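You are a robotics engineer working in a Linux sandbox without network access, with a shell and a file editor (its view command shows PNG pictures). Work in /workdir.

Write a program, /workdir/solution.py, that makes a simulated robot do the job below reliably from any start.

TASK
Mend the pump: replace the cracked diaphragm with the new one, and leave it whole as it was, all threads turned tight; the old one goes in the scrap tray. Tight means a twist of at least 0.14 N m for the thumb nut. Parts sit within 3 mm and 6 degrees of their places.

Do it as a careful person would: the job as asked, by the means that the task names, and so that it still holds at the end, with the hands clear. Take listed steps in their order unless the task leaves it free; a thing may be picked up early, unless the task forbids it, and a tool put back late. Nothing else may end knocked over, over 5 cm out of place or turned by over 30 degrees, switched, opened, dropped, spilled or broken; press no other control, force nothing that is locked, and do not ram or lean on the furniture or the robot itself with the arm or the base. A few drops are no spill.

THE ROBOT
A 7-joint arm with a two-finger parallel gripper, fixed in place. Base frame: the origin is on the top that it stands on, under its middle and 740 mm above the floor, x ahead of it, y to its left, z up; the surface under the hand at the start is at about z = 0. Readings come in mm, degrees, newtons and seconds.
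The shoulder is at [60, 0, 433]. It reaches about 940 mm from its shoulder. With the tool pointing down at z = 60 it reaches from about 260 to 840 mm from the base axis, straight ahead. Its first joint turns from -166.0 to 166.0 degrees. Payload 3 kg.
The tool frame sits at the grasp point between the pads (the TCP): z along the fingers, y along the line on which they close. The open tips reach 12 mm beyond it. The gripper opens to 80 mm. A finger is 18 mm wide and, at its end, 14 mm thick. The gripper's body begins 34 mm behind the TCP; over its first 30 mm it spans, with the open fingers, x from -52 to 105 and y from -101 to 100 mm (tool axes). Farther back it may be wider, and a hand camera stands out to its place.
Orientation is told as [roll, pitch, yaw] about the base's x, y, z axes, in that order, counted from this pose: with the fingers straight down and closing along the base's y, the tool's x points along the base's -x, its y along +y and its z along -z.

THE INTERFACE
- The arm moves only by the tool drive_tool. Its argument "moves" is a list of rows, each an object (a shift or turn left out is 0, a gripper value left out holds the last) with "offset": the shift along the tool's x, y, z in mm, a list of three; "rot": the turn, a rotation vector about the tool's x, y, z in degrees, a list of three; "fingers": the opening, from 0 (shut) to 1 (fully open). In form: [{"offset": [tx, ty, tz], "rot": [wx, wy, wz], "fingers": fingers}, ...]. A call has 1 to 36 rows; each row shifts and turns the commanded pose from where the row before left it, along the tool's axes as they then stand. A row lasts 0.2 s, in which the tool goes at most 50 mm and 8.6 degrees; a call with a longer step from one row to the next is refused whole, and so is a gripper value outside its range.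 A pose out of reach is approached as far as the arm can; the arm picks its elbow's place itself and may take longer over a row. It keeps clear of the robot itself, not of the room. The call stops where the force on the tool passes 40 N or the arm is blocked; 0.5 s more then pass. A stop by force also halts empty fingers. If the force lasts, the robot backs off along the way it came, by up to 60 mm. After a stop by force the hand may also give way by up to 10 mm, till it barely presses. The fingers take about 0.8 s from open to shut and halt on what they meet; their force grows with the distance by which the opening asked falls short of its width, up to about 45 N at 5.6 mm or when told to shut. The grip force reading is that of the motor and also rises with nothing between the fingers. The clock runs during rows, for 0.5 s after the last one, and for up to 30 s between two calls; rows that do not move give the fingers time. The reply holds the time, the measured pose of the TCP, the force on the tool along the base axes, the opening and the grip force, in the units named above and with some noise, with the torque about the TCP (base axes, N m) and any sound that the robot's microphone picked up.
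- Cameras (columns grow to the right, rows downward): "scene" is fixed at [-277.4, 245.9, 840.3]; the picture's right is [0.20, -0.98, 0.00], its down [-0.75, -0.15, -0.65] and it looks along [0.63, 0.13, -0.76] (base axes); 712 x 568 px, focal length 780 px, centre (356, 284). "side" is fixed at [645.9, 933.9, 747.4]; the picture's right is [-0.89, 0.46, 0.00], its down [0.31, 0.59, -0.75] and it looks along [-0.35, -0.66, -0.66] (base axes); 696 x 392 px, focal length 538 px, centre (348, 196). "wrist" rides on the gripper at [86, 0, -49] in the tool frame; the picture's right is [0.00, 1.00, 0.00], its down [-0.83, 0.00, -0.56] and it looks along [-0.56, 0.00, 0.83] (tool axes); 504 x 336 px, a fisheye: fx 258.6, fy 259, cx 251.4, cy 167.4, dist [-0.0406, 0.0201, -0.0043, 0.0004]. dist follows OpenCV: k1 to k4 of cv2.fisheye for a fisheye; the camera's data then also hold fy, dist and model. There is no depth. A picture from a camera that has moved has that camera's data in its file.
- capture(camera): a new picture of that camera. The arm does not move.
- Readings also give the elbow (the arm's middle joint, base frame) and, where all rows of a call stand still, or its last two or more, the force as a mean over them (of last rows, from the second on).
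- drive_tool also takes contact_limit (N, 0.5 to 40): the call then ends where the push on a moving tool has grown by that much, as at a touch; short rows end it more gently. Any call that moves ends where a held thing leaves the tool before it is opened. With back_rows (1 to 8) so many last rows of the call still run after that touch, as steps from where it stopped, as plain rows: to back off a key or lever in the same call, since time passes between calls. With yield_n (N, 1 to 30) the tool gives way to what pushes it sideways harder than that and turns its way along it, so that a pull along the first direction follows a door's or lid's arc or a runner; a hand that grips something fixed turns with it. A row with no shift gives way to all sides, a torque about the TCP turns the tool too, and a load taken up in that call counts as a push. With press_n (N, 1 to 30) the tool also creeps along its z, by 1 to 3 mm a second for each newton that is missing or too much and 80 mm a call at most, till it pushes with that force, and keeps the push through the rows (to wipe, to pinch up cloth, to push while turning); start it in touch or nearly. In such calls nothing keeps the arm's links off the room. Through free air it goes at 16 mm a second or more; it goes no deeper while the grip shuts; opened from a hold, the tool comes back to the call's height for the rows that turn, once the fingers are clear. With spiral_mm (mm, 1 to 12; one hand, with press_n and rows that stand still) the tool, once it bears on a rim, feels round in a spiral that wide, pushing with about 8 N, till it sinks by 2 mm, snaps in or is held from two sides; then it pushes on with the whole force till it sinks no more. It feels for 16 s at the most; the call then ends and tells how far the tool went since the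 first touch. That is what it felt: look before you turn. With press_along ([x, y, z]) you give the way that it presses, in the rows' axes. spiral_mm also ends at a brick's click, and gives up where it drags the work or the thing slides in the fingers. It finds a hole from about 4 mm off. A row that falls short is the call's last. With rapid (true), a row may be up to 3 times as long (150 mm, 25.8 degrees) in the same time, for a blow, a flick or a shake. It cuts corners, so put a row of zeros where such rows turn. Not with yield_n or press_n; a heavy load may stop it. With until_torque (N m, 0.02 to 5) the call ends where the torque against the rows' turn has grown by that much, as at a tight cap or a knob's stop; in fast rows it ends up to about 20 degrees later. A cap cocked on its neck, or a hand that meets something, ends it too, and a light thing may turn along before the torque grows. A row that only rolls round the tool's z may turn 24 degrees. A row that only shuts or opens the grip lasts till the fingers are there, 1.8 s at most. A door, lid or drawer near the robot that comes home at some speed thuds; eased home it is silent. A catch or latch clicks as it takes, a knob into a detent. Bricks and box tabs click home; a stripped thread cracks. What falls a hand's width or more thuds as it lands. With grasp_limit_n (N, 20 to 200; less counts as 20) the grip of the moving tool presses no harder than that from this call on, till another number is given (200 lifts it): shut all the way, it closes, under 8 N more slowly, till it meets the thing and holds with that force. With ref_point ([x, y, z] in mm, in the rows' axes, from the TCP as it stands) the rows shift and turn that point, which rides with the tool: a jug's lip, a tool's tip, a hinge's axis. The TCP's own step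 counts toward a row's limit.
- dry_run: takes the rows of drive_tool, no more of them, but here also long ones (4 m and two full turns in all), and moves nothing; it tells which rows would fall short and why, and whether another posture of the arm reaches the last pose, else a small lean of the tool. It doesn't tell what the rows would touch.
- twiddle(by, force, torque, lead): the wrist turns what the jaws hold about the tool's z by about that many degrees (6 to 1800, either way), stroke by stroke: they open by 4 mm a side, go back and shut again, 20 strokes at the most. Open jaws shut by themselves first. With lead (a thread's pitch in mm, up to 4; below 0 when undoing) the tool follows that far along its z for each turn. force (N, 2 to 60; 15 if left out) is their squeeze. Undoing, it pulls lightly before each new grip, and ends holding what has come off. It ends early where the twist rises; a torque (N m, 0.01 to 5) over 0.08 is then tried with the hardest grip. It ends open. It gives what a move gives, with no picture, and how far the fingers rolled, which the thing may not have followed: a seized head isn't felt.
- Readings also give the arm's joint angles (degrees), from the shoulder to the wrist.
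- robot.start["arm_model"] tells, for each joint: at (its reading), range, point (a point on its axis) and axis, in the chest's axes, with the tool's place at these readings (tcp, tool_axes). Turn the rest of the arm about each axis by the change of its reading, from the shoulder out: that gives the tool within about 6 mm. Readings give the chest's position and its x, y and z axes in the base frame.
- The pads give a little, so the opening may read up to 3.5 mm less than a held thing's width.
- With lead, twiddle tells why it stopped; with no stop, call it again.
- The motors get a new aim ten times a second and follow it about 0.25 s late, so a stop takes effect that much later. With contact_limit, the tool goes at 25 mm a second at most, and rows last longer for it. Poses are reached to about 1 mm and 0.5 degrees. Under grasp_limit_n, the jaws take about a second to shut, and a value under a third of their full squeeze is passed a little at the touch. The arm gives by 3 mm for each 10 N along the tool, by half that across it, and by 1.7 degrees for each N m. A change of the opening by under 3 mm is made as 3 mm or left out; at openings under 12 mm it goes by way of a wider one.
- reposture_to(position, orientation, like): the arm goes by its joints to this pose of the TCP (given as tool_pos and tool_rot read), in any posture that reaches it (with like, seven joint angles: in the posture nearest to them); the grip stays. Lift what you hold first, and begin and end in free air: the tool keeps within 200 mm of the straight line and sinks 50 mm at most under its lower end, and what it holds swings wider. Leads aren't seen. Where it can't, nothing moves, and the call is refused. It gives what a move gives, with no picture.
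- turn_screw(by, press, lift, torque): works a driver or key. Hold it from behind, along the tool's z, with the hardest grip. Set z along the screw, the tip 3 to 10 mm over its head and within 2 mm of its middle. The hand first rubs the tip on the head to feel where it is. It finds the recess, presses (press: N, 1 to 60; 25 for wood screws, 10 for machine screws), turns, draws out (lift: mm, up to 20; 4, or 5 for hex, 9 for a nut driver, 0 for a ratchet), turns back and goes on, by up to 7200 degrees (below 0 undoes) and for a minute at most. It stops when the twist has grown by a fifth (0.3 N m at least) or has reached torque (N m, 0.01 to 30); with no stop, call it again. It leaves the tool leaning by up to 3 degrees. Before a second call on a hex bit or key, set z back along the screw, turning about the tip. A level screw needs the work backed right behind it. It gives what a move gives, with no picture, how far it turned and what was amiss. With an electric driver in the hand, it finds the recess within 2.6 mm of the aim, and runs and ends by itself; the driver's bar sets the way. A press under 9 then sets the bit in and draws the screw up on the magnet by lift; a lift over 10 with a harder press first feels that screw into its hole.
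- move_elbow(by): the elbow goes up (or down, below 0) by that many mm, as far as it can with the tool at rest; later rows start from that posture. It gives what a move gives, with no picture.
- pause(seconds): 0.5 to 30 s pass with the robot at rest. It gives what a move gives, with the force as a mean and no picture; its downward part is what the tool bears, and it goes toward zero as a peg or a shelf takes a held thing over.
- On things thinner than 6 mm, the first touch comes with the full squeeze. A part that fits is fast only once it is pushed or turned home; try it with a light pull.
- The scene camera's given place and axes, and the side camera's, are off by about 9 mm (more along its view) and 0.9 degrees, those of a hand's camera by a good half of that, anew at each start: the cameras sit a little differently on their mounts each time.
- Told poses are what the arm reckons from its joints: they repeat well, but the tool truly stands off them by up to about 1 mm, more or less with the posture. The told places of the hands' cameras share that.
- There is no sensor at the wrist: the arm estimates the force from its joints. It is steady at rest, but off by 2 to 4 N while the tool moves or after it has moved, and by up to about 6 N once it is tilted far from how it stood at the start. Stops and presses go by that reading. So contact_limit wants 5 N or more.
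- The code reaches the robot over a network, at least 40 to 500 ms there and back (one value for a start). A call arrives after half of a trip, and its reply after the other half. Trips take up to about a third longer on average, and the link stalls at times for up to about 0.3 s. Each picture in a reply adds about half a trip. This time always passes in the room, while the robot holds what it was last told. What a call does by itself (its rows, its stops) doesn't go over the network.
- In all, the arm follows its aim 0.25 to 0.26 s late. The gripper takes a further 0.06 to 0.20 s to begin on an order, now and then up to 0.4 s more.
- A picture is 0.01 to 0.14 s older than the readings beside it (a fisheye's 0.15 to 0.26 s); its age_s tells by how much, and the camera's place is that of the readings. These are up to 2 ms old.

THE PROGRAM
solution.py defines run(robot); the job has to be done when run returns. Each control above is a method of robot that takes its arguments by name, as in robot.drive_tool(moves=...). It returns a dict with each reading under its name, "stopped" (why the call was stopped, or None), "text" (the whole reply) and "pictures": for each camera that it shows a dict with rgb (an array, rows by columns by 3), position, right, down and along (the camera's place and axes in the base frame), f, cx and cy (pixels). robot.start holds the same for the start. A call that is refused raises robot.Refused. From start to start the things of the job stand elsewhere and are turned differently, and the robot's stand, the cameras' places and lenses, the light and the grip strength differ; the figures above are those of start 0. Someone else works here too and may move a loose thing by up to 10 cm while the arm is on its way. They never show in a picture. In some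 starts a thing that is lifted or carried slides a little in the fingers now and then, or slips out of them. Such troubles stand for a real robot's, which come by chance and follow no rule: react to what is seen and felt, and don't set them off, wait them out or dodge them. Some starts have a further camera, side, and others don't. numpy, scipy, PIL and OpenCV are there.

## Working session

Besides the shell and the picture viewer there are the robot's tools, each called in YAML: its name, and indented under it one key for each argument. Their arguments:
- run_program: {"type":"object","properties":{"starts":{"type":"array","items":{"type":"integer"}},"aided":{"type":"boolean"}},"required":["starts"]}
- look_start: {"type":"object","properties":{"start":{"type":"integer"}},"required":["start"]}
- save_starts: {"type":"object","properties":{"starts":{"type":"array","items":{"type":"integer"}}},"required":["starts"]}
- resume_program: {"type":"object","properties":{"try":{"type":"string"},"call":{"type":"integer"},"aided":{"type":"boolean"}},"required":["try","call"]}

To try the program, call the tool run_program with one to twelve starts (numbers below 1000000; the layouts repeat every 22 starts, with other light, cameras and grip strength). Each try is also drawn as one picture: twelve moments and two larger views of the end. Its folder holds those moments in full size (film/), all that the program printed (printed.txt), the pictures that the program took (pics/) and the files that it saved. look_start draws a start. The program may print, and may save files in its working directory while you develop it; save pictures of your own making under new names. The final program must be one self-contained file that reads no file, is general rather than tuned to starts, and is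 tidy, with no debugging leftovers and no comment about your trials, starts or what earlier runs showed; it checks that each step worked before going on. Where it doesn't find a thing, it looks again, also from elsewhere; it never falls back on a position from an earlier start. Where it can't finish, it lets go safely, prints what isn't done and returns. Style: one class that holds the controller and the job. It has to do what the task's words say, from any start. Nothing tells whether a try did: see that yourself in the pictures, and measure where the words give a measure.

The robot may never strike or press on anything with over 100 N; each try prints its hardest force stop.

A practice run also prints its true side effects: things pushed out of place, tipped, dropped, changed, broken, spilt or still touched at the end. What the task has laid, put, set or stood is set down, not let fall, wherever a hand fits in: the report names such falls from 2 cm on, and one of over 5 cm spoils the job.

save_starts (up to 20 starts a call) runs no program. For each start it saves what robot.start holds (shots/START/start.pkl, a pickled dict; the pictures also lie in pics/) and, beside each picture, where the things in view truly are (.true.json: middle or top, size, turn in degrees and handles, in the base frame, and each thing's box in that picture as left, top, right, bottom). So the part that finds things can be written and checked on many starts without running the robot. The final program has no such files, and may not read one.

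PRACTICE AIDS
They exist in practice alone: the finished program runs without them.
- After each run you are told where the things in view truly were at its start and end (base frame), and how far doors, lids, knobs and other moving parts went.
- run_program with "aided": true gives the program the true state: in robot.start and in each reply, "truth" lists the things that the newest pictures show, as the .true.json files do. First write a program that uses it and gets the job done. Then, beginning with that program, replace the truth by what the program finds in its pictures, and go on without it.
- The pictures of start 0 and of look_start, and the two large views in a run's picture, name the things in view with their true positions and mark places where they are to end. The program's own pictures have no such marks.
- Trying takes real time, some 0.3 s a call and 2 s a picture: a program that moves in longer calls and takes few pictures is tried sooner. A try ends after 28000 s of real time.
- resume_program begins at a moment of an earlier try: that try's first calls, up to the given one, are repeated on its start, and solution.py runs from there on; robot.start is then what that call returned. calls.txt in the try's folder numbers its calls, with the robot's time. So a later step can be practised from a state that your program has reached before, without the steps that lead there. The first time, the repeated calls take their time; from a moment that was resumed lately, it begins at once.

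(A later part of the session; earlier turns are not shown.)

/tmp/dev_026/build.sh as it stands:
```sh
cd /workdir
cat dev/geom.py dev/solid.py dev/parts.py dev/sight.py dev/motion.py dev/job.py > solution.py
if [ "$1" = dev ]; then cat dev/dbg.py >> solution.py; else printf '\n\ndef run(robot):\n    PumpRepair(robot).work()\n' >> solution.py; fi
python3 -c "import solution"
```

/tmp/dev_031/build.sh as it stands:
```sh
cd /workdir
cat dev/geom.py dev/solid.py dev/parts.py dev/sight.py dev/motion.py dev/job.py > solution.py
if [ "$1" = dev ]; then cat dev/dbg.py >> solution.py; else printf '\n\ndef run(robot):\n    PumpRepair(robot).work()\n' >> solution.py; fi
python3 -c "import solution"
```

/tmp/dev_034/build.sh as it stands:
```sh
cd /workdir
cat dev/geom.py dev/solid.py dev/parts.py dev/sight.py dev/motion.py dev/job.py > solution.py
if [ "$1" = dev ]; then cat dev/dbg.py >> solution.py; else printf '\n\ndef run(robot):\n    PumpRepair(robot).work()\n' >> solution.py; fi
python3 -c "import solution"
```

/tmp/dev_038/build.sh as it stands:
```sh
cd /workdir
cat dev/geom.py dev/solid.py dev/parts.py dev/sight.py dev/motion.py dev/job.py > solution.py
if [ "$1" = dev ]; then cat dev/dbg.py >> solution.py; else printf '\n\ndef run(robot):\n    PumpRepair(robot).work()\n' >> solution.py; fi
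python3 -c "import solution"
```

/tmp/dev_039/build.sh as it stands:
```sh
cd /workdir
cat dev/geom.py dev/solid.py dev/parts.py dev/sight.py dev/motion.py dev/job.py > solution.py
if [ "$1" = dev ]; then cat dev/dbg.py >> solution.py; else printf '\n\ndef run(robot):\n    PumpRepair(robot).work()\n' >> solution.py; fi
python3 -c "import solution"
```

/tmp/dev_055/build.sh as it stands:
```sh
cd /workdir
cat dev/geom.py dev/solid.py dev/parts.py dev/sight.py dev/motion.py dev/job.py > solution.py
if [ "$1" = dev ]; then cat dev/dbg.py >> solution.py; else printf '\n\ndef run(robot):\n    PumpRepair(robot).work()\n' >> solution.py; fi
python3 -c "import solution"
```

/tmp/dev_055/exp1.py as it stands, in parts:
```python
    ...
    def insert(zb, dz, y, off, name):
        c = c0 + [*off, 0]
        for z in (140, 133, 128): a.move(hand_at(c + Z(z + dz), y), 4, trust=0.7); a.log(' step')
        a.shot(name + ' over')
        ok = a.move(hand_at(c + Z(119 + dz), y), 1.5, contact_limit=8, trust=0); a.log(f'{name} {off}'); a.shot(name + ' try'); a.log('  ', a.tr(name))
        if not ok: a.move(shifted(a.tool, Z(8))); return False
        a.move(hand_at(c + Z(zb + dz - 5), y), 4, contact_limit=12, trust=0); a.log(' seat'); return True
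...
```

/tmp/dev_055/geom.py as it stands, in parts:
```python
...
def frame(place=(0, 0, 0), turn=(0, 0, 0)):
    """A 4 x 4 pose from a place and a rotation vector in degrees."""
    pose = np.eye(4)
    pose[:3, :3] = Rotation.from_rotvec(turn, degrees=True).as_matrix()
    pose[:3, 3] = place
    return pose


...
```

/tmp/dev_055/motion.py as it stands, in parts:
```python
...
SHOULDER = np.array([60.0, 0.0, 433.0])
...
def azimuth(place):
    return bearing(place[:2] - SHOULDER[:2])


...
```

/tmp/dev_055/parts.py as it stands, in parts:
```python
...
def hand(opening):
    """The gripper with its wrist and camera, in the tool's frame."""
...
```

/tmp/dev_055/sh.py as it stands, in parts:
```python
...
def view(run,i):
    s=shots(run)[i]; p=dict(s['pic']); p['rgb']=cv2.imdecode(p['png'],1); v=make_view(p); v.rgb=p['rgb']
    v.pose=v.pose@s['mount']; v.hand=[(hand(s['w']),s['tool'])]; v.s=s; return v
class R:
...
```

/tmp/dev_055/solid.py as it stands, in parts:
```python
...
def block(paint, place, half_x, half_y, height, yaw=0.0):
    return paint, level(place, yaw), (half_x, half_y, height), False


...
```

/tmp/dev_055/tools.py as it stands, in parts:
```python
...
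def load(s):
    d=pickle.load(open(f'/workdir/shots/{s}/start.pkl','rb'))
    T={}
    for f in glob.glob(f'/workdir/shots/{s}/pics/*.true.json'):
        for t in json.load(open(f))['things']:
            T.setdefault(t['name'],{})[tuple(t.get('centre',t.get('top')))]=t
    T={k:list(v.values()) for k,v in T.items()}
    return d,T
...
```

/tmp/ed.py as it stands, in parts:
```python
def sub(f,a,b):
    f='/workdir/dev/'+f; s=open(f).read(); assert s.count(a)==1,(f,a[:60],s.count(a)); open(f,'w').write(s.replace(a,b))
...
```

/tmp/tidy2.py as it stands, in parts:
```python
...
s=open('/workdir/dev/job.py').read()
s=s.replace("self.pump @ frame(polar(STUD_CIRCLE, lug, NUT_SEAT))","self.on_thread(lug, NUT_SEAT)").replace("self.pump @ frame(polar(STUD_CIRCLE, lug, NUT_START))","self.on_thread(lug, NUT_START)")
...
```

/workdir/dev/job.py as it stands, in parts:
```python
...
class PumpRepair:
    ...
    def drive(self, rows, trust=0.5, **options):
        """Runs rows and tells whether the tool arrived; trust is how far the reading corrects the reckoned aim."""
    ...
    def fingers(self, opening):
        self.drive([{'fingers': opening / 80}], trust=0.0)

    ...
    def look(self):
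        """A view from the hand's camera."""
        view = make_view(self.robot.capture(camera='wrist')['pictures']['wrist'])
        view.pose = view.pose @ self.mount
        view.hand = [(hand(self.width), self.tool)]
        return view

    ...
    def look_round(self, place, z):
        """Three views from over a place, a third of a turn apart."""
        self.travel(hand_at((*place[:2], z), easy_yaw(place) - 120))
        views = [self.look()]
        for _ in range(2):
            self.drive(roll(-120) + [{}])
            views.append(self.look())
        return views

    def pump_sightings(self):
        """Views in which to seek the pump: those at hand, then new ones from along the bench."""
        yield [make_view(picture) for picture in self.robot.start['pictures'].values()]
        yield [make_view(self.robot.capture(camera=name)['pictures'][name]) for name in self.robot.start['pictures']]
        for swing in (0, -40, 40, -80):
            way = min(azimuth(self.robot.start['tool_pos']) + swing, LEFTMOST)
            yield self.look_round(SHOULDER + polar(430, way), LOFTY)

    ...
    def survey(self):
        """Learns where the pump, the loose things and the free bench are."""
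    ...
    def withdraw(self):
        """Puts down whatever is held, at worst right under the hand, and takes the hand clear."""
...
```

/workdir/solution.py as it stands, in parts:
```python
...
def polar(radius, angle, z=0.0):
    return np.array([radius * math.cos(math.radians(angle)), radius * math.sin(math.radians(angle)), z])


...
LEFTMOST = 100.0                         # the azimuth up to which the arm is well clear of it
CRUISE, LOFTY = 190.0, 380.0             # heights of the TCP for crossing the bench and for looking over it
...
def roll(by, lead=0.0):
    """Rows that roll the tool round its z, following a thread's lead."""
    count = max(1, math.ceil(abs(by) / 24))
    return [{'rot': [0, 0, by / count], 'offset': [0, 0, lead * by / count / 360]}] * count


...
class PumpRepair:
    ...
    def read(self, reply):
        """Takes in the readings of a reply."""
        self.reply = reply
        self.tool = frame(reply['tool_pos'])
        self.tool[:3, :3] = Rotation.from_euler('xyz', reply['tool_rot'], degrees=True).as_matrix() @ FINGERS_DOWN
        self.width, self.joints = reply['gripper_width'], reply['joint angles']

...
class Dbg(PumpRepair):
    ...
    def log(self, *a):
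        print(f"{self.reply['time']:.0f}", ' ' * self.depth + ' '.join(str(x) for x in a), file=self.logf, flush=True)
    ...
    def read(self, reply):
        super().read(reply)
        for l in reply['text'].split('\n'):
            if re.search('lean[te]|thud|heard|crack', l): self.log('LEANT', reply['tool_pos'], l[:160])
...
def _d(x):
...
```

```bash
cd /workdir; cat dev/parts.py; cat dev/solid.py
```

```text
# ---------------------------------------------------------------- the things, each with its origin amid its underside

LUGS = (90.0, 210.0, 330.0)
STUD_CIRCLE, NUT_HEAD = 40.0, 21.0
LIKELY = 0.5  # the score from which a fit is believed


def lugged(paint, height, holes=True):
    """The pieces of a round plate with a lug for each stud."""
    pieces = [rod(paint, (0, 0, 0), 28.4, height)]
    for a in LUGS:
        pieces += [rod(paint, polar(STUD_CIRCLE, a), 7.5, height), block(paint, polar(32, a), 6, 5.2, height, a)]
        if holes:
            pieces += [rod('hole', polar(STUD_CIRCLE, a, z), 3.1, 0.05) for z in (-0.05, height)]
    return pieces


def diaphragm(paint):
    return solid(lugged(paint, 12) + [rod('white', polar(15, a + 180, 12), 7.3, 0.3) for a in LUGS])


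NUT = solid([rod('brass', (0, 0, 0), 5.75, 16.2), rod('brass', (0, 0, 16.2), 12.3, 9.8)]
            + [rod('hole', (0, 0, z), 2.1, 0.05) for z in (-0.05, 26)])
RING = solid([rod('orange', (0, 0, 0), 27, 4.6), rod('hand', (0, 0, 4.6), 23, 0.02)])
BARE_VALVE = solid(lugged('white', 12.2) + [rod('white', (0, 0, 12.2), 19, 4.45)]
                   + [rod('black', polar(12, a + 180, 16.65), 4.8, 0.05) for a in LUGS])
VALVE = joined([(BARE_VALVE, frame()), (RING, frame(12 * UP))])
HEAD = solid(lugged('black', 8) + [rod('black', (0, 0, 8), 23.3, 12.3), rod('black', (0, 0, 8), 21, 15)]
             + [rod('slate', (s * 22, 0, 14.7), 5.5, 24, (0, s * 90, 0)) for s in (-1, 1)]
             + [block('grey', (0, 0, 23), 13, 1.8, 0.05)])
MOTOR = solid([block('grey', (0, 0, 0), 70, 55, 5), rod('grey', (0, 0, 5), 36, 10), rod('black', (0, 0, 15), 29, 50)]
              + [(p, shifted(q, 65 * UP), s, r) for p, q, s, r in lugged('grey', 15, False)]
              + [rod('grey', polar(STUD_CIRCLE, a, 80), 2.5, 45) for a in LUGS])
OLD, NEW = diaphragm('brown'), diaphragm('blue')
TRAY = solid([block('yellow', (0, 0, 0), 75, 65, 4)] + [block('yellow', (s * 73, 0, 0), 2, 65, 28) for s in (-1, 1)]
             + [block('yellow', (0, s * 63, 0), 75, 2, 28) for s in (-1, 1)])
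LEAFLET = solid([('paper', frame(turn=(-28, 0, 0)), (210, 1.5, 301), False), block('hand', (0, 72, 0), 208, 70, 2)])
PUMP = joined([(MOTOR, frame()), (OLD, frame(80 * UP)), (VALVE, frame(92 * UP)), (HEAD, frame(109 * UP))]
              + [(NUT, frame(polar(STUD_CIRCLE, a, 118))) for a in LUGS])


@functools.lru_cache(maxsize=32)
def hand(opening):
    """The gripper with its wrist and camera, in the tool's frame."""
    pieces = [block('hand', (0, 0, -100), 32, 102, 66), block('hand', (-39, 0, -100), 14, 18, 66),
              block('hand', (0, 0, -250), 46, 46, 150), block('hand', (16, 16, -160), 46, 46, 60),
              block('hand', (87, 0, -66), 19, 15, 32), block('hand', (50, 0, -70), 19, 10, 16)]
    for side in (-1, 1):
        pieces += [block('hand', (0, side * (opening / 2 + 7), -12), 9, 7, 24),
                   block('hand', (0, side * (opening / 2 + 17), -34), 11, 13, 22)]
    return solid(pieces)


def thing(name, body, paint, across, height, **traits):
    """Something loose on the bench, and what is known of where it is.

    The paint is that of the patch that gives it away, and across is the least and the most width of that patch.
    """
    usual = dict(
        seat=None,                      # the height of its underside in the whole pump
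        repeat=120.0,                   # the turn after which it looks the same
        lies=(0, 180),                  # the tilts at which it comes to rest on a top
        lodges=(18, 38, 60, 142, 162),  # further tilts, on or against other things
        likely=LIKELY,                  # the score that a fit of it needs to be believed
        sure=0.72,                      # the score of a fit that needs no second look
        width=56.0,                     # between the fingers
        grip=14.2,                      # the height of the TCP over its underside
        sinks=0.0,                      # how far it drops into its seat once let go
        rolls=0.0,                      # how far it is apt to roll after a fall
        elbow_room=57.0)                # the radius of bench that it needs
    state = dict(
        pose=None,
        astray=False,                   # its pose is no more than a guess
        fell=False,                     # it has left the hand without being set down
        shunned=[])                     # grips that have failed
    return Record(name=name, body=body, paint=paint, across=across, height=height, **{**usual, **traits}, **state)


# ---------------------------------------------------------------- solids

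# Paints as (brightness, red against green, green against blue), all measured against the bench.
# No edges are expected against the paint 'hand', which also stands for whatever has no telling colour.
COLOURS = {'bench': (-0.02, 0, 0), 'grey': (-0.08, 0, 0), 'slate': (-0.17, 0, 0), 'black': (-0.4, 0, 0),
           'hole': (-0.55, 0, 0), 'white': (0.11, 0.03, 0.03), 'brown': (-0.2, 0.27, 0.25), 'brass': (-0.1, 0.3, 0.55),
           'yellow': (-0.1, 0.29, 0.8), 'orange': (-0.1, 0.86, 0.45), 'blue': (-0.2, -0.35, -0.63),
           'paper': (0.09, 0.05, 0.07), 'hand': (0, 0, 0)}
PAINTS = tuple(COLOURS)
PALETTE = np.array(list(COLOURS.values()))


def rod(paint, place, radius, length, turn=(0, 0, 0)):
    return paint, frame(place, turn), (radius, radius, length), True


def block(paint, place, half_x, half_y, height, yaw=0.0):
    return paint, level(place, yaw), (half_x, half_y, height), False


def solid(pieces):
    """Rods and blocks, each rising along its own z, gathered into one body."""
    paints, poses, sizes, rounds = zip(*pieces)
    return Record(paint=np.array([PAINTS.index(p) for p in paints]), pose=np.array(poses),
                  size=np.array(sizes, float), round=np.array(rounds))


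def joined(placed):
    """One body from (body, pose) pairs."""
    return Record(paint=np.concatenate([b.paint for b, _ in placed]),
                  pose=np.concatenate([pose @ b.pose for b, pose in placed]),
                  size=np.concatenate([b.size for b, _ in placed]),
                  round=np.concatenate([b.round for b, _ in placed]))


def cast(body, eye, rays):
    """For each ray: the distance to the body, the piece that is hit (-1 for none) and whether on an end face."""
    axes = body.pose[:, :3, :3].astype(np.float32)
    start = np.einsum('mj,mjk->km', eye - body.pose[:, :3, 3], axes).astype(np.float32)
    step = [rays.astype(np.float32) @ axes[:, :, k].T + np.float32(1e-7) for k in range(3)]
    size = body.size.T.astype(np.float32)

    def slab(k, low, high):
        a, b = (low - start[k]) / step[k], (high - start[k]) / step[k]
        return np.minimum(a, b), np.maximum(a, b)

    with np.errstate(divide='ignore', invalid='ignore'):
        z_in, z_out = slab(2, 0, size[2])
        (x_in, x_out), (y_in, y_out) = slab(0, -size[0], size[0]), slab(1, -size[1], size[1])
        a = step[0] ** 2 + step[1] ** 2
        middle = -(start[0] * step[0] + start[1] * step[1]) / a
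        half = np.sqrt(size[0] ** 2 / a - ((start[0] * step[1] - start[1] * step[0]) / a) ** 2)
        side_in = np.where(body.round, middle - half, np.maximum(x_in, y_in))
        side_out = np.where(body.round, middle + half, np.minimum(x_out, y_out))
        enter = np.maximum(side_in, z_in)
        enter = np.where((enter < np.minimum(side_out, z_out)) & (enter > 0), enter, np.inf)
    piece = enter.argmin(1)
    each = np.arange(len(rays))
    distance = enter[each, piece]
    return distance, np.where(np.isfinite(distance), piece, -1), z_in[each, piece] > side_in[each, piece]


def outlines(body, eye, spacing):
    """Points along the rims, edges and silhouettes of every piece, with their directions and pieces."""
    points, tangents, owners = [], [], []

    def line(a, b):
        count = int(np.linalg.norm(np.subtract(b, a)) / spacing)
        part = (np.arange(count)[:, None] + 0.5) / max(count, 1)
        return a + part * np.subtract(b, a), np.tile(unit(np.subtract(b, a)), (count, 1))

    for k, (pose, (sx, sy, height), is_round) in enumerate(zip(body.pose, body.size, body.round)):
        levels = (height,) if height < 0.5 else (0.0, height)
        if is_round:
            angle = np.linspace(0, 2 * np.pi, max(12, int(2 * np.pi * sx / spacing)), endpoint=False)
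            ring = np.stack([np.cos(angle), np.sin(angle), 0 * angle], 1)
            curves = [(sx * ring + z * UP, ring[:, [1, 0, 2]] * [-1, 1, 0]) for z in levels]
            seen_from = apply(inverse(pose), eye)
            spread = math.degrees(math.acos(min(1.0, sx / max(math.hypot(*seen_from[:2]), 1e-6))))
            feet = [polar(sx, bearing(seen_from) + sign * spread) for sign in (-1, 1)]
        else:
            feet = [np.array([sx * i, sy * j, 0.0]) for i, j in ((1, 1), (-1, 1), (-1, -1), (1, -1))]
            curves = [line(feet[i - 1] + z * UP, feet[i] + z * UP) for i in range(4) for z in levels]
        curves += [line(foot, foot + height * UP) for foot in feet]
        points.append(apply(pose, np.concatenate([c[0] for c in curves])))
        tangents.append(np.concatenate([c[1] for c in curves]) @ pose[:3, :3].T)
        owners.append(np.full(len(points[-1]), k))
    return np.concatenate(points), np.concatenate(tangents), np.concatenate(owners)


def visible_edges(view, body, pose, around=()):
    """The edges of a body at a pose that a view shows as a change of paint, with the other bodies around it.

    Each has a point in the body's frame, a pixel, a normal and the change of colour along that normal.
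    """
    eye = view.pose[:3, 3]
    scene = joined([(body, pose), *around, *view.hand])
    spacing = max(1.0, 2.5 * np.linalg.norm(pose[:3, 3] - eye) / view.focal[0])
    points, tangents, owner = outlines(joined([(body, pose)]), eye, spacing)
    pixels = project(view, points)
    along = unit(project(view, points + 0.2 * tangents) - pixels)
    normal = np.stack([-along[:, 1], along[:, 0]], 1)
    reach = np.linalg.norm(points - eye, axis=1)
    sides = [cast(scene, eye, sight_lines(view, pixels + s * 0.6 * normal)) for s in (-1, 1)]
    (far_a, piece_a, _), (far_b, piece_b, _) = sides
    paint_a, paint_b = (np.where(p < 0, 0, scene.paint[p]) for p in (piece_a, piece_b))
    keep = ((piece_a == owner) & (far_b > reach - 1.5)) | ((piece_b == owner) & (far_a > reach - 1.5))
    change = PALETTE[paint_b] - PALETTE[paint_a]
    keep &= (np.linalg.norm(change, axis=1) > 0.1) & (np.maximum(paint_a, paint_b) != PAINTS.index('hand'))
    keep &= np.all((pixels > 3) & (pixels < np.array(view.colour.shape[1::-1]) - 4), axis=1)
    return Record(point=apply(inverse(pose), points[keep]), pixel=pixels[keep], normal=normal[keep],
                  change=change[keep])


def skeleton(body):
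    """Points all over a body's edges."""
    if not hasattr(body, 'skeleton'):
        body.skeleton = outlines(body, 1e4 * UP, 6.0)[0]
    return body.skeleton


def rested(body, pose, top):
    """The pose, raised or lowered until the body rests on a top."""
    return shifted(pose, (top - apply(pose, skeleton(body))[:, 2].min()) * UP)


def distances(body, points):
    """How far each point lies outside the body; below zero within it."""
    q = np.einsum('nmj,mjk->nmk', points[:, None] - body.pose[:, :3, 3], body.pose[:, :3, :3])
    across = np.where(body.round, np.hypot(q[..., 0], q[..., 1]) - body.size[:, 0],
                      (np.abs(q[..., :2]) - body.size[:, :2]).max(-1))
    return np.maximum(across, np.maximum(-q[..., 2], q[..., 2] - body.size[:, 2])).min(1)
```

```bash
cd /workdir; cat > /tmp/e89.py <<'EOF'
import sys; sys.path.insert(0,'/tmp')
from ed import *
sub('parts.py','''def hand(opening):
    """The gripper with its wrist and camera, in the tool's frame."""''','''def hand(opening, camera=True):
    """The gripper with its wrist, in the tool's frame; its camera is left out where it is the one that looks."""''')
sub('parts.py',"""block('hand', (16, 16, -160), 46, 46, 60),
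              block('hand', (87, 0, -66), 19, 15, 32), block('hand', (50, 0, -70), 19, 10, 16)]
""","""block('hand', (16, 16, -160), 46, 46, 60)]
    if camera:
        pieces += [block('hand', (87, 0, -66), 19, 15, 32), block('hand', (50, 0, -70), 19, 10, 16)]
""")
sub('job.py',"view.hand = [(hand(self.width), self.tool)]","view.hand = [(hand(self.width, camera=False), self.tool)]")
sub('dbg.py',"view.hand = [(hand(self.width), self.tool)]","view.hand = [(hand(self.width, camera=False), self.tool)]")
sub('sh.py',"hand(s['w'])","hand(s['w'],False)")
EOF
python3 /tmp/e89.py; sh dev/build.sh dev;  OMP_NUM_THREADS=1 timeout 570 python3 /tmp/t88.py 052,053,038,037,034,032 100 > /tmp/o88.txt; grep -c . /tmp/o88.txt; grep -E "FAIL|skip|no shots" /tmp/o88.txt; awk '{print $4,$6}' /tmp/o88.txt | sort | head -5 | tr '\n' ';'
```

```text
69
0.65 0.77;0.65 0.79;0.66 0.78;0.68 0.80;0.71 0.80;
```

```bash
cd /workdir; cat > /tmp/t89.py <<'EOF'
import sys; sys.path.insert(0,'/workdir/dev')
from sh import *
import glob,json,os
seen={}
for p in sorted(glob.glob('/workdir/shots/*/start.pkl'),key=lambda p:int(p.split('/')[-2])):
    n=int(p.split('/')[-2]); s=pickle.load(open(p,'rb'))
    t=json.load(open(glob.glob(os.path.dirname(p)+'/**/*scene*.true.json',recursive=True)[0]))
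    T=t if isinstance(t,list) else t.get('things',t)
    d=[x for x in T if 'head' in x['name']]
    if n%22 in seen or not d: continue
    c=np.array(d[0].get('centre',d[0].get('top')));tp=np.array(s['tool_pos']); seen[n%22]=1
    print(n%22,tp.round(),'az',round(azimuth(tp)),'pump',c[:2].round(),'az',round(azimuth(c)),'r',round(math.dist(c[:2],SHOULDER[:2])),'d',round(math.dist(c[:2],tp[:2])))
EOF
python3 /tmp/t89.py
```

```text
0 [240. 348. 415.] az 63 pump [406. 371.] az 47 r 507 d 168
1 [510. 204. 382.] az 24 pump [230. 406.] az 67 r 440 d 345
2 [526.  56. 346.] az 7 pump [477. 301.] az 36 r 514 d 250
3 [480. 175. 362.] az 23 pump [477. 301.] az 36 r 514 d 126
4 [378. 239. 363.] az 37 pump [301. 265.] az 48 r 358 d 81
5 [460. 241. 348.] az 31 pump [500.  25.] az 3 r 441 d 220
6 [421. 132. 393.] az 20 pump [350. 125.] az 23 r 316 d 72
7 [465. 312. 330.] az 38 pump [406. 371.] az 47 r 507 d 83
8 [ 48. 403. 408.] az 92 pump [336. 442.] az 58 r 521 d 290
9 [443. 215. 384.] az 29 pump [500.  25.] az 3 r 441 d 198
10 [483. -44. 361.] az -6 pump [477. 301.] az 36 r 514 d 345
11 [348. 420. 380.] az 55 pump [477. 301.] az 36 r 514 d 175
12 [ 47. 452. 406.] az 92 pump [406. 371.] az 47 r 507 d 368
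13 [389. 152. 363.] az 25 pump [336. 371.] az 53 r 462 d 225
14 [515. -93. 353.] az -12 pump [477. 301.] az 36 r 514 d 396
15 [512. -55. 358.] az -7 pump [477. 301.] az 36 r 514 d 358
16 [ 393. -207.  398.] az -32 pump [450. -75.] az -11 r 397 d 144
17 [183. 526. 387.] az 77 pump [406. 371.] az 47 r 507 d 272
18 [127. 382. 376.] az 80 pump [230. 336.] az 63 r 377 d 113
19 [288. 403. 388.] az 60 pump [350. 125.] az 23 r 316 d 285
20 [-171.  355.  398.] az 123 pump [ 75. 500.] az 88 r 500 d 285
21 [313. 309. 366.] az 51 pump [230. 336.] az 63 r 377 d 87
```

```bash
cd /workdir; cat > /tmp/e90.py <<'EOF'
import sys; sys.path.insert(0,'/tmp')
from ed import *
sub('job.py','''        """Three views from over a place, a third of a turn apart."""''','''        """Three views from over a place, a third of a turn apart; fewer if the arm meets something."""''')
sub('job.py','''        for _ in range(2):
            self.drive(roll(-120) + [{}])
            views.append(self.look())''','''        while len(views) < 3 and not self.reply['stopped']:
            self.drive(roll(-120) + [{}])
            views.append(self.look())''')
sub('job.py','''        for swing in (0, -40, 40, -80):
            way = min(azimuth(self.robot.start['tool_pos']) + swing, LEFTMOST)
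            yield self.look_round(SHOULDER + polar(430, way), LOFTY)''','''        ahead = min(azimuth(self.robot.start['tool_pos']), LEFTMOST)
        for way in (ahead, ahead - 28, min(ahead + 28, LEFTMOST)):
            yield self.look_round(SHOULDER + polar(430, way), LOFTY)''')
sub('job.py',"then new ones from along the bench","then new ones from over where the hand began")
EOF
python3 /tmp/e90.py; sh dev/build.sh dev
cat >> solution.py <<'EOF'

class Probe(Dbg):
    def pump_sightings(self):
        it = super().pump_sightings()
        if self.rng.random() < 0.5:
            next(it), next(it); self.log('SKIPPED SCENE')
        for k, v in enumerate(it):
            self.log('sighting', k); yield v
    def work(self):
        try: self.survey()
        except RuntimeError as e: self.log('FAILED', e)
        self.log('found', *[f'{i.name}:{_d(i.pose)}' for i in (self.new, self.tray, self.leaflet)])
        self.withdraw()
def run(robot):
    job = Probe(robot)
    try: job.work()
    except Exception: traceback.print_exc(file=job.logf); print(traceback.format_exc()[-300:])
    finally: job.logf.flush(); pickle.dump(job.shots, open('shots.pkl', 'wb'))
EOF
python3 -c "import solution"
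```

```text
(no output)
```

run_program:
  starts: [880328,880001,880008,880010,880012,880014,880015,880016,880017,880019,880020,880005]
  aided: true

```text
start 880328: the program ran to its end; ended at 41 s after 23 calls; force stops 0; side effects: none; picture: runs/056_start880328/film.png
truly, at the start (base frame, mm): new diaphragm middle [12.0, 347.0, 6.0], turned 13.0 degrees; valve plate middle [75.0, 500.0, 100.0], turned 90.0 degrees; seal ring middle [85.0, 500.0, 107.0], turned 90.0 degrees; pump head middle [75.0, 500.0, 121.0], turned 90.0 degrees; thumb nut middle [45.0, 500.0, 131.0], turned 90.0 degrees; thumb nut middle [105.0, 465.0, 131.0], turned 90.0 degrees; thumb nut middle [105.0, 535.0, 131.0], turned 90.0 degrees; cracked diaphragm middle [75.0, 500.0, 86.0], turned 90.0 degrees; scrap top [35.0, 800.0, 4.0], turned 93.0 degrees; leaflet middle [-222.0, 478.0, 133.0], turned 97.0 degrees
truly, at the end (base frame, mm): new diaphragm middle [12.0, 347.0, 6.0], turned 13.0 degrees; valve plate middle [75.0, 500.0, 100.0], turned 90.0 degrees; seal ring middle [85.0, 500.0, 107.0], turned 90.0 degrees; pump head middle [75.0, 500.0, 121.0], turned 90.0 degrees; thumb nut middle [45.0, 500.0, 131.0], turned 90.0 degrees; thumb nut middle [105.0, 465.0, 131.0], turned 90.0 degrees; thumb nut middle [105.0, 535.0, 131.0], turned 90.0 degrees; cracked diaphragm middle [75.0, 500.0, 86.0], turned 90.0 degrees; scrap top [35.0, 800.0, 4.0], turned 93.0 degrees; leaflet middle [-222.0, 478.0, 133.0], turned 97.0 degrees; scrap tray middle [35.0, 800.0, 14.0], turned 93.0 degrees

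start 880001: the program ran to its end; ended at 43 s after 23 calls; force stops 0; side effects: none; picture: runs/056_start880001/film.png
truly, at the start (base frame, mm): new diaphragm middle [337.0, 339.0, 6.0], turned 178.0 degrees; valve plate middle [230.0, 406.0, 100.0], turned 45.0 degrees; seal ring middle [237.0, 400.0, 107.0], turned 45.0 degrees; pump head middle [230.0, 406.0, 121.0], turned 45.0 degrees; thumb nut middle [209.0, 428.0, 131.0], turned 45.0 degrees; thumb nut middle [226.0, 361.0, 131.0], turned 45.0 degrees; thumb nut middle [275.0, 410.0, 131.0], turned 45.0 degrees; cracked diaphragm middle [230.0, 406.0, 86.0], turned 45.0 degrees; scrap top [414.0, 647.0, 4.0], turned 48.0 degrees
truly, at the end (base frame, mm): new diaphragm middle [337.0, 339.0, 6.0], turned 178.0 degrees; valve plate middle [230.0, 406.0, 100.0], turned 45.0 degrees; seal ring middle [237.0, 400.0, 107.0], turned 45.0 degrees; pump head middle [230.0, 406.0, 121.0], turned 45.0 degrees; thumb nut middle [209.0, 428.0, 131.0], turned 45.0 degrees; thumb nut middle [226.0, 361.0, 131.0], turned 45.0 degrees; thumb nut middle [275.0, 410.0, 131.0], turned 45.0 degrees; cracked diaphragm middle [230.0, 406.0, 86.0], turned 45.0 degrees; scrap top [414.0, 647.0, 4.0], turned 48.0 degrees; leaflet middle [89.0, 525.0, 133.0], turned 44.0 degrees; scrap tray middle [414.0, 647.0, 14.0], turned 48.0 degrees

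start 880008: the program ran to its end; ended at 45 s after 23 calls; force stops 0; side effects: none; picture: runs/056_start880008/film.png
truly, at the start (base frame, mm): new diaphragm middle [394.0, 364.0, 6.0], turned 79.0 degrees; valve plate middle [336.0, 442.0, 100.0], turned -135.0 degrees; seal ring middle [329.0, 449.0, 107.0], turned -135.0 degrees; pump head middle [336.0, 442.0, 121.0], turned -135.0 degrees; thumb nut middle [357.0, 421.0, 131.0], turned -135.0 degrees; thumb nut middle [339.0, 488.0, 131.0], turned -135.0 degrees; thumb nut middle [290.0, 439.0, 131.0], turned -135.0 degrees; cracked diaphragm middle [336.0, 442.0, 86.0], turned -135.0 degrees; scrap top [152.0, 202.0, 4.0], turned -132.0 degrees; leaflet middle [563.0, 216.0, 133.0], turned -133.0 degrees
truly, at the end (base frame, mm): new diaphragm middle [394.0, 364.0, 6.0], turned 79.0 degrees; valve plate middle [336.0, 442.0, 100.0], turned -135.0 degrees; seal ring middle [329.0, 449.0, 107.0], turned -135.0 degrees; pump head middle [336.0, 442.0, 121.0], turned -135.0 degrees; thumb nut middle [357.0, 421.0, 131.0], turned -135.0 degrees; thumb nut middle [339.0, 488.0, 131.0], turned -135.0 degrees; thumb nut middle [290.0, 439.0, 131.0], turned -135.0 degrees; cracked diaphragm middle [336.0, 442.0, 86.0], turned -135.0 degrees; scrap top [152.0, 202.0, 4.0], turned -132.0 degrees; leaflet middle [563.0, 216.0, 133.0], turned -133.0 degrees; scrap tray middle [152.0, 202.0, 14.0], turned -132.0 degrees

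start 880010: the program ran to its end; ended at 42 s after 23 calls; force stops 0; side effects: none; picture: runs/056_start880010/film.png
truly, at the start (base frame, mm): new diaphragm middle [603.0, 481.0, 6.0], turned -31.0 degrees; valve plate middle [477.0, 301.0, 100.0], turned -135.0 degrees; seal ring middle [470.0, 307.0, 107.0], turned -135.0 degrees; pump head middle [477.0, 301.0, 121.0], turned -135.0 degrees; thumb nut middle [499.0, 279.0, 131.0], turned -135.0 degrees; thumb nut middle [481.0, 346.0, 131.0], turned -135.0 degrees; thumb nut middle [432.0, 297.0, 131.0], turned -135.0 degrees; cracked diaphragm middle [477.0, 301.0, 86.0], turned -135.0 degrees; scrap top [293.0, 60.0, 4.0], turned -132.0 degrees; leaflet middle [558.0, 59.0, 133.0], turned -137.0 degrees
truly, at the end (base frame, mm): new diaphragm middle [603.0, 481.0, 6.0], turned -31.0 degrees; valve plate middle [477.0, 301.0, 100.0], turned -135.0 degrees; seal ring middle [470.0, 307.0, 107.0], turned -135.0 degrees; pump head middle [477.0, 301.0, 121.0], turned -135.0 degrees; thumb nut middle [499.0, 279.0, 131.0], turned -135.0 degrees; thumb nut middle [481.0, 346.0, 131.0], turned -135.0 degrees; thumb nut middle [432.0, 297.0, 131.0], turned -135.0 degrees; cracked diaphragm middle [477.0, 301.0, 86.0], turned -135.0 degrees; scrap top [293.0, 60.0, 4.0], turned -132.0 degrees; leaflet middle [558.0, 59.0, 133.0], turned -137.0 degrees; scrap tray middle [293.0, 60.0, 14.0], turned -132.0 degrees

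start 880012: the program ran to its end; ended at 30 s after 14 calls; force stops 0; side effects: none; picture: runs/056_start880012/film.png
truly, at the start (base frame, mm): new diaphragm middle [486.0, 484.0, 6.0], turned -9.0 degrees; valve plate middle [406.0, 371.0, 100.0], turned -135.0 degrees; seal ring middle [400.0, 378.0, 107.0], turned -135.0 degrees; pump head middle [406.0, 371.0, 121.0], turned -135.0 degrees; thumb nut middle [428.0, 350.0, 131.0], turned -135.0 degrees; thumb nut middle [410.0, 417.0, 131.0], turned -135.0 degrees; thumb nut middle [361.0, 368.0, 131.0], turned -135.0 degrees; cracked diaphragm middle [406.0, 371.0, 86.0], turned -135.0 degrees; scrap top [223.0, 131.0, 4.0], turned -132.0 degrees; filter carton middle [311.0, -248.0, 45.0], turned -139.0 degrees; scrap tray middle [223.0, 131.0, 14.0], turned -132.0 degrees
truly, at the end (base frame, mm): new diaphragm middle [486.0, 484.0, 6.0], turned -9.0 degrees; valve plate middle [406.0, 371.0, 100.0], turned -135.0 degrees; pump head middle [406.0, 371.0, 121.0], turned -135.0 degrees; thumb nut middle [428.0, 350.0, 131.0], turned -135.0 degrees; thumb nut middle [410.0, 417.0, 131.0], turned -135.0 degrees; thumb nut middle [361.0, 368.0, 131.0], turned -135.0 degrees; cracked diaphragm middle [406.0, 371.0, 86.0], turned -135.0 degrees; scrap top [223.0, 131.0, 4.0], turned -132.0 degrees; leaflet middle [641.0, 293.0, 133.0], turned -151.0 degrees; scrap tray middle [223.0, 131.0, 14.0], turned -132.0 degrees

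start 880014: the program ran to its end; ended at 32 s after 14 calls; force stops 0; side effects: none; picture: runs/056_start880014/film.png
truly, at the start (base frame, mm): new diaphragm middle [517.0, 205.0, 6.0], turned 17.0 degrees; valve plate middle [477.0, 301.0, 100.0], turned -135.0 degrees; pump head middle [477.0, 301.0, 121.0], turned -135.0 degrees; thumb nut middle [499.0, 279.0, 131.0], turned -135.0 degrees; thumb nut middle [481.0, 346.0, 131.0], turned -135.0 degrees; thumb nut middle [432.0, 297.0, 131.0], turned -135.0 degrees; cracked diaphragm middle [477.0, 301.0, 86.0], turned -135.0 degrees; scrap top [293.0, 60.0, 4.0], turned -132.0 degrees
truly, at the end (base frame, mm): new diaphragm middle [517.0, 205.0, 6.0], turned 17.0 degrees; valve plate middle [477.0, 301.0, 100.0], turned -135.0 degrees; pump head middle [477.0, 301.0, 121.0], turned -135.0 degrees; thumb nut middle [499.0, 279.0, 131.0], turned -135.0 degrees; thumb nut middle [481.0, 346.0, 131.0], turned -135.0 degrees; thumb nut middle [432.0, 297.0, 131.0], turned -135.0 degrees; cracked diaphragm middle [477.0, 301.0, 86.0], turned -135.0 degrees; scrap top [293.0, 60.0, 4.0], turned -132.0 degrees; leaflet middle [633.0, 45.0, 133.0], turned -138.0 degrees; scrap tray middle [293.0, 60.0, 14.0], turned -132.0 degrees

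start 880015: the program ran to its end; ended at 31 s after 14 calls; force stops 0; side effects: none; picture: runs/056_start880015/film.png
truly, at the start (base frame, mm): new diaphragm middle [663.0, 486.0, 6.0], turned 79.0 degrees; valve plate middle [477.0, 301.0, 100.0], turned -135.0 degrees; seal ring middle [470.0, 307.0, 107.0], turned -135.0 degrees; pump head middle [477.0, 301.0, 121.0], turned -135.0 degrees; thumb nut middle [499.0, 279.0, 131.0], turned -135.0 degrees; thumb nut middle [481.0, 346.0, 131.0], turned -135.0 degrees; thumb nut middle [432.0, 297.0, 131.0], turned -135.0 degrees; cracked diaphragm middle [477.0, 301.0, 86.0], turned -135.0 degrees; scrap top [293.0, 60.0, 4.0], turned -132.0 degrees; scrap tray middle [293.0, 60.0, 14.0], turned -132.0 degrees
truly, at the end (base frame, mm): new diaphragm middle [663.0, 486.0, 6.0], turned 79.0 degrees; valve plate middle [477.0, 301.0, 100.0], turned -135.0 degrees; seal ring middle [470.0, 307.0, 107.0], turned -135.0 degrees; pump head middle [477.0, 301.0, 121.0], turned -135.0 degrees; thumb nut middle [499.0, 279.0, 131.0], turned -135.0 degrees; thumb nut middle [481.0, 346.0, 131.0], turned -135.0 degrees; thumb nut middle [432.0, 297.0, 131.0], turned -135.0 degrees; cracked diaphragm middle [477.0, 301.0, 86.0], turned -135.0 degrees; scrap top [293.0, 60.0, 4.0], turned -132.0 degrees; leaflet middle [697.0, 115.0, 133.0], turned -124.0 degrees; scrap tray middle [293.0, 60.0, 14.0], turned -132.0 degrees

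start 880016: the program ran to its end; ended at 51 s after 24 calls; force stops 0; side effects: none; picture: runs/056_start880016/film.png
truly, at the start (base frame, mm): new diaphragm middle [295.0, -125.0, 6.0], turned 108.0 degrees; valve plate middle [450.0, -75.0, 100.0], turned 0.0 degrees; seal ring middle [450.0, -85.0, 107.0], turned 0.0 degrees; pump head middle [450.0, -75.0, 121.0], turned 0.0 degrees; thumb nut middle [450.0, -45.0, 131.0], turned 0.0 degrees; thumb nut middle [415.0, -105.0, 131.0], turned 0.0 degrees; thumb nut middle [485.0, -105.0, 131.0], turned 0.0 degrees; cracked diaphragm middle [450.0, -75.0, 86.0], turned 0.0 degrees; scrap top [750.0, -35.0, 4.0], turned 3.0 degrees
truly, at the end (base frame, mm): new diaphragm middle [295.0, -125.0, 6.0], turned 108.0 degrees; valve plate middle [450.0, -75.0, 100.0], turned 0.0 degrees; seal ring middle [450.0, -85.0, 107.0], turned 0.0 degrees; pump head middle [450.0, -75.0, 121.0], turned 0.0 degrees; thumb nut middle [450.0, -45.0, 131.0], turned 0.0 degrees; thumb nut middle [415.0, -105.0, 131.0], turned 0.0 degrees; thumb nut middle [485.0, -105.0, 131.0], turned 0.0 degrees; cracked diaphragm middle [450.0, -75.0, 86.0], turned 0.0 degrees; scrap top [750.0, -35.0, 4.0], turned 3.0 degrees; leaflet middle [458.0, 230.0, 133.0], turned -2.0 degrees; scrap tray middle [750.0, -35.0, 14.0], turned 3.0 degrees
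)
              ~~~~~~~~~~~~~~~~~~~~~^^^^^^^^^^^^^^^^^^^^^^^^
           ~~~~~~~~~~~~^^
Refused: 1.00125 is not a number from 0 to 1

start 880017: the program ran to its end; ended at 31 s after 14 calls; force stops 0; side effects: none; picture: runs/056_start880017/film.png
truly, at the start (base frame, mm): new diaphragm middle [454.0, 484.0, 6.0], turned 134.0 degrees; valve plate middle [406.0, 371.0, 100.0], turned -135.0 degrees; seal ring middle [400.0, 378.0, 107.0], turned -135.0 degrees; pump head middle [406.0, 371.0, 121.0], turned -135.0 degrees; thumb nut middle [428.0, 350.0, 131.0], turned -135.0 degrees; thumb nut middle [410.0, 417.0, 131.0], turned -135.0 degrees; thumb nut middle [361.0, 368.0, 131.0], turned -135.0 degrees; cracked diaphragm middle [406.0, 371.0, 86.0], turned -135.0 degrees; scrap top [223.0, 131.0, 4.0], turned -132.0 degrees; leaflet middle [612.0, 201.0, 133.0], turned -126.0 degrees; scrap tray middle [223.0, 131.0, 14.0], turned -132.0 degrees
truly, at the end (base frame, mm): new diaphragm middle [454.0, 484.0, 6.0], turned 134.0 degrees; valve plate middle [406.0, 371.0, 100.0], turned -135.0 degrees; seal ring middle [400.0, 378.0, 107.0], turned -135.0 degrees; pump head middle [406.0, 371.0, 121.0], turned -135.0 degrees; thumb nut middle [428.0, 350.0, 131.0], turned -135.0 degrees; thumb nut middle [410.0, 417.0, 131.0], turned -135.0 degrees; thumb nut middle [361.0, 368.0, 131.0], turned -135.0 degrees; cracked diaphragm middle [406.0, 371.0, 86.0], turned -135.0 degrees; scrap top [223.0, 131.0, 4.0], turned -132.0 degrees; leaflet middle [612.0, 201.0, 133.0], turned -126.0 degrees; scrap tray middle [223.0, 131.0, 14.0], turned -132.0 degrees

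start 880019: the program ran to its end; ended at 32 s after 14 calls; force stops 0; side effects: none; picture: runs/056_start880019/film.png
truly, at the start (base frame, mm): new diaphragm middle [301.0, 222.0, 6.0], turned 71.0 degrees; valve plate middle [350.0, 125.0, 100.0], turned 0.0 degrees; seal ring middle [350.0, 115.0, 107.0], turned 0.0 degrees; pump head middle [350.0, 125.0, 121.0], turned 0.0 degrees; thumb nut middle [350.0, 155.0, 131.0], turned 0.0 degrees; thumb nut middle [315.0, 95.0, 131.0], turned 0.0 degrees; thumb nut middle [385.0, 95.0, 131.0], turned 0.0 degrees; cracked diaphragm middle [350.0, 125.0, 86.0], turned 0.0 degrees; scrap top [650.0, 165.0, 4.0], turned 3.0 degrees; scrap tray middle [650.0, 165.0, 14.0], turned 3.0 degrees
truly, at the end (base frame, mm): new diaphragm middle [301.0, 222.0, 6.0], turned 71.0 degrees; valve plate middle [350.0, 125.0, 100.0], turned 0.0 degrees; seal ring middle [350.0, 115.0, 107.0], turned 0.0 degrees; pump head middle [350.0, 125.0, 121.0], turned 0.0 degrees; thumb nut middle [350.0, 155.0, 131.0], turned 0.0 degrees; thumb nut middle [315.0, 95.0, 131.0], turned 0.0 degrees; thumb nut middle [385.0, 95.0, 131.0], turned 0.0 degrees; cracked diaphragm middle [350.0, 125.0, 86.0], turned 0.0 degrees; scrap top [650.0, 165.0, 4.0], turned 3.0 degrees; leaflet middle [340.0, 441.0, 133.0], turned 5.0 degrees; scrap tray middle [650.0, 165.0, 14.0], turned 3.0 degrees

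start 880020: the program ran to its end; ended at 47 s after 23 calls; force stops 0; side effects: none; picture: runs/056_start880020/film.png
truly, at the start (base frame, mm): new diaphragm middle [12.0, 347.0, 6.0], turned 13.0 degrees; valve plate middle [75.0, 500.0, 100.0], turned 90.0 degrees; seal ring middle [85.0, 500.0, 107.0], turned 90.0 degrees; pump head middle [75.0, 500.0, 121.0], turned 90.0 degrees; thumb nut middle [45.0, 500.0, 131.0], turned 90.0 degrees; thumb nut middle [105.0, 465.0, 131.0], turned 90.0 degrees; thumb nut middle [105.0, 535.0, 131.0], turned 90.0 degrees; cracked diaphragm middle [75.0, 500.0, 86.0], turned 90.0 degrees; scrap top [35.0, 800.0, 4.0], turned 93.0 degrees
truly, at the end (base frame, mm): new diaphragm middle [12.0, 347.0, 6.0], turned 13.0 degrees; valve plate middle [75.0, 500.0, 100.0], turned 90.0 degrees; seal ring middle [85.0, 500.0, 107.0], turned 90.0 degrees; pump head middle [75.0, 500.0, 121.0], turned 90.0 degrees; thumb nut middle [45.0, 500.0, 131.0], turned 90.0 degrees; thumb nut middle [105.0, 465.0, 131.0], turned 90.0 degrees; thumb nut middle [105.0, 535.0, 131.0], turned 90.0 degrees; cracked diaphragm middle [75.0, 500.0, 86.0], turned 90.0 degrees; scrap top [35.0, 800.0, 4.0], turned 93.0 degrees; leaflet middle [-222.0, 478.0, 133.0], turned 97.0 degrees; scrap tray middle [35.0, 800.0, 14.0], turned 93.0 degrees

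start 880005: the program ran to its end; ended at 42 s after 23 calls; force stops 0; side effects: none; picture: runs/056_start880005/film.png
truly, at the start (base frame, mm): new diaphragm middle [264.0, 51.0, 6.0], turned 179.0 degrees; valve plate middle [500.0, 25.0, 100.0], turned 0.0 degrees; seal ring middle [500.0, 15.0, 107.0], turned 0.0 degrees; pump head middle [500.0, 25.0, 121.0], turned 0.0 degrees; thumb nut middle [500.0, 55.0, 131.0], turned 0.0 degrees; thumb nut middle [465.0, -5.0, 131.0], turned 0.0 degrees; thumb nut middle [535.0, -5.0, 131.0], turned 0.0 degrees; cracked diaphragm middle [500.0, 25.0, 86.0], turned 0.0 degrees; scrap top [800.0, 65.0, 4.0], turned 3.0 degrees; leaflet middle [458.0, 295.0, 133.0], turned -9.0 degrees
truly, at the end (base frame, mm): new diaphragm middle [264.0, 51.0, 6.0], turned 179.0 degrees; valve plate middle [500.0, 25.0, 100.0], turned 0.0 degrees; seal ring middle [500.0, 15.0, 107.0], turned 0.0 degrees; pump head middle [500.0, 25.0, 121.0], turned 0.0 degrees; thumb nut middle [500.0, 55.0, 131.0], turned 0.0 degrees; thumb nut middle [465.0, -5.0, 131.0], turned 0.0 degrees; thumb nut middle [535.0, -5.0, 131.0], turned 0.0 degrees; cracked diaphragm middle [500.0, 25.0, 86.0], turned 0.0 degrees; scrap top [800.0, 65.0, 4.0], turned 3.0 degrees; leaflet middle [458.0, 295.0, 133.0], turned -9.0 degrees; scrap tray middle [800.0, 65.0, 14.0], turned 3.0 degrees
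```

```bash
cd /workdir; python3 - <<'EOF'
import sys; sys.path.insert(0,'/tmp')
from ed import *
sub('job.py',"self.drive([{'fingers': opening / 80}], trust=0.0)","self.drive([{'fingers': min(opening / 80, 1.0)}], trust=0.0)")
EOF
for d in runs/056_*; do echo $d; grep -vE "^[0-9]+ +(survey$|unhook|withdraw|recognise)" $d/log.txt | cut -c1-190 | head -8; done
```

```text
runs/056_start880001
0  SKIPPED SCENE
8  sighting 0
33 survey=  (236.6,399.2,0.0 y45.2 t0.0) mount [-0.6 -3.6  4.8]
33 found new diaphragm:(337.7,350.0,0.0 y59.1 t0.0) scrap tray:(413.3,651.2,-0.0 y48.3 t0.0) leaflet:(150.8,456.9,0.0 y43.6 t0.0)
runs/056_start880005
0  SKIPPED SCENE
7  sighting 0
32 survey=  (499.3,14.3,0.0 y-0.1 t0.0) mount [ 5.4 -0.4  3.9]
32 found new diaphragm:(262.6,61.3,0.0 y59.1 t0.0) scrap tray:(801.8,65.5,0.0 y2.3 t0.0) leaflet:(443.2,202.5,0.0 y-9.4 t0.0)
runs/056_start880008
0  SKIPPED SCENE
8  sighting 0
35 survey=  (329.0,448.4,0.0 y-135.2 t0.0) mount [ 0.5 -1.5 10. ]
35 found new diaphragm:(404.1,361.6,0.0 y78.3 t0.0) scrap tray:(147.3,200.4,0.0 y48.6 t0.0) leaflet:(494.8,277.2,0.0 y-132.8 t0.0)
runs/056_start880010
0  SKIPPED SCENE
6  sighting 0
32 survey=  (470.4,307.0,0.0 y-135.1 t0.0) mount [ 1.3 -4.9  9. ]
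32 found new diaphragm:(598.1,471.8,0.0 y88.6 t0.0) scrap tray:(289.2,58.4,0.0 y46.0 t0.0) leaflet:(495.0,127.3,0.0 y-137.3 t0.0)
runs/056_start880012
0  sighting 0
20 survey=  (401.2,376.8,0.0 y-134.9 t0.0) mount [ 4.3 -0.9  9.4]
20 found new diaphragm:(483.3,475.0,0.0 y-249.0 t0.0) scrap tray:(221.4,127.3,0.0 y48.2 t0.0) leaflet:(596.3,373.6,0.0 y-151.5 t0.0)
runs/056_start880014
0  sighting 0
22 survey=  (469.7,307.7,0.0 y-134.9 t0.0) mount [-3.2  1.4 -3.1]
22 found new diaphragm:(520.4,195.3,0.0 y16.7 t0.0) scrap tray:(288.8,57.0,0.0 y48.4 t0.0) leaflet:(569.8,114.8,0.0 y-138.0 t0.0)
runs/056_start880015
0  sighting 0
20 survey=  (469.5,306.8,0.0 y-135.2 t0.0) mount [ 0.5  4.1 -1. ]
20 found new diaphragm:(673.2,481.4,0.0 y78.5 t0.0) scrap tray:(290.9,57.5,0.0 y47.9 t0.0) leaflet:(619.3,166.4,0.0 y-124.2 t0.0)
runs/056_start880016
0  SKIPPED SCENE
10  sighting 0
30  unwind
42 survey=  (450.0,-85.2,0.0 y0.1 t0.0) mount [ 0.6 -0.4  0.3]
42 found new diaphragm:(303.8,-121.7,0.0 y-251.9 t0.0) scrap tray:(752.1,-34.2,0.0 y4.5 t0.0) leaflet:(454.7,137.3,0.0 y-1.7 t0.0)
Traceback (most recent call last):
  File "solution.py", line 1857, in run
    try: job.work()
runs/056_start880017
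0  sighting 0
20 survey=  (399.7,377.4,0.0 y-134.8 t0.0) mount [2.3 0.2 6.2]
20 found new diaphragm:(459.2,490.9,0.0 y14.5 t0.0) scrap tray:(220.9,128.7,0.0 y46.9 t0.0) leaflet:(536.6,255.9,0.0 y-125.6 t0.0)
runs/056_start880019
0  sighting 0
22 survey=  (350.3,114.7,0.0 y-0.3 t0.0) mount [0.5 6.  3. ]
22 found new diaphragm:(311.0,219.7,0.0 y71.1 t0.0) scrap tray:(653.5,162.9,0.0 y2.3 t0.0) leaflet:(348.7,349.1,0.0 y4.7 t0.0)
runs/056_start880020
0  SKIPPED SCENE
9  sighting 0
37 survey=  (85.6,499.6,0.0 y-269.9 t0.0) mount [ 1.8  4.  14.2]
37 found new diaphragm:(14.5,336.6,0.0 y13.6 t0.0) scrap tray:(33.9,801.7,0.0 y-264.6 t0.0) leaflet:(-129.4,487.6,0.0 y-262.9 t0.0)
runs/056_start880328
0  SKIPPED SCENE
6  sighting 0
32 survey=  (85.5,500.0,0.0 y-270.0 t0.0) mount [5.4 6.4 9.5]
32 found new diaphragm:(13.8,337.5,0.0 y13.1 t0.0) scrap tray:(36.8,803.7,0.0 y-267.4 t0.0) leaflet:(-129.5,489.1,0.0 y-263.1 t0.0)
```

```bash
cd /workdir; sh dev/build.sh; awk 'length>120{print FILENAME": "FNR}' solution.py; python3 -m pyflakes solution.py 2>&1 | head; python3 - <<'EOF'
import ast,re
s=open('/workdir/solution.py').read(); t=ast.parse(s)
names=[n.name for n in ast.walk(t) if isinstance(n,(ast.FunctionDef,))]
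for n in t.body:
    if isinstance(n,ast.Assign):
        names+=[x.id for tg in n.targets for x in ast.walk(tg) if isinstance(x,ast.Name)]
    if isinstance(n,(ast.Import,ast.ImportFrom)): names+=[a.asname or a.name for a in n.names]
print([n for n in names if len(re.findall(r'\b'+n+r'\b',s))<2])
print(len(s.split('\n')), re.findall(r'open\(|pickle|truth|Dbg',s))
EOF
cp solution.py /tmp/solution_057.py
```

```text
python3.13: No module named pyflakes
['__init__']
1757 []
```

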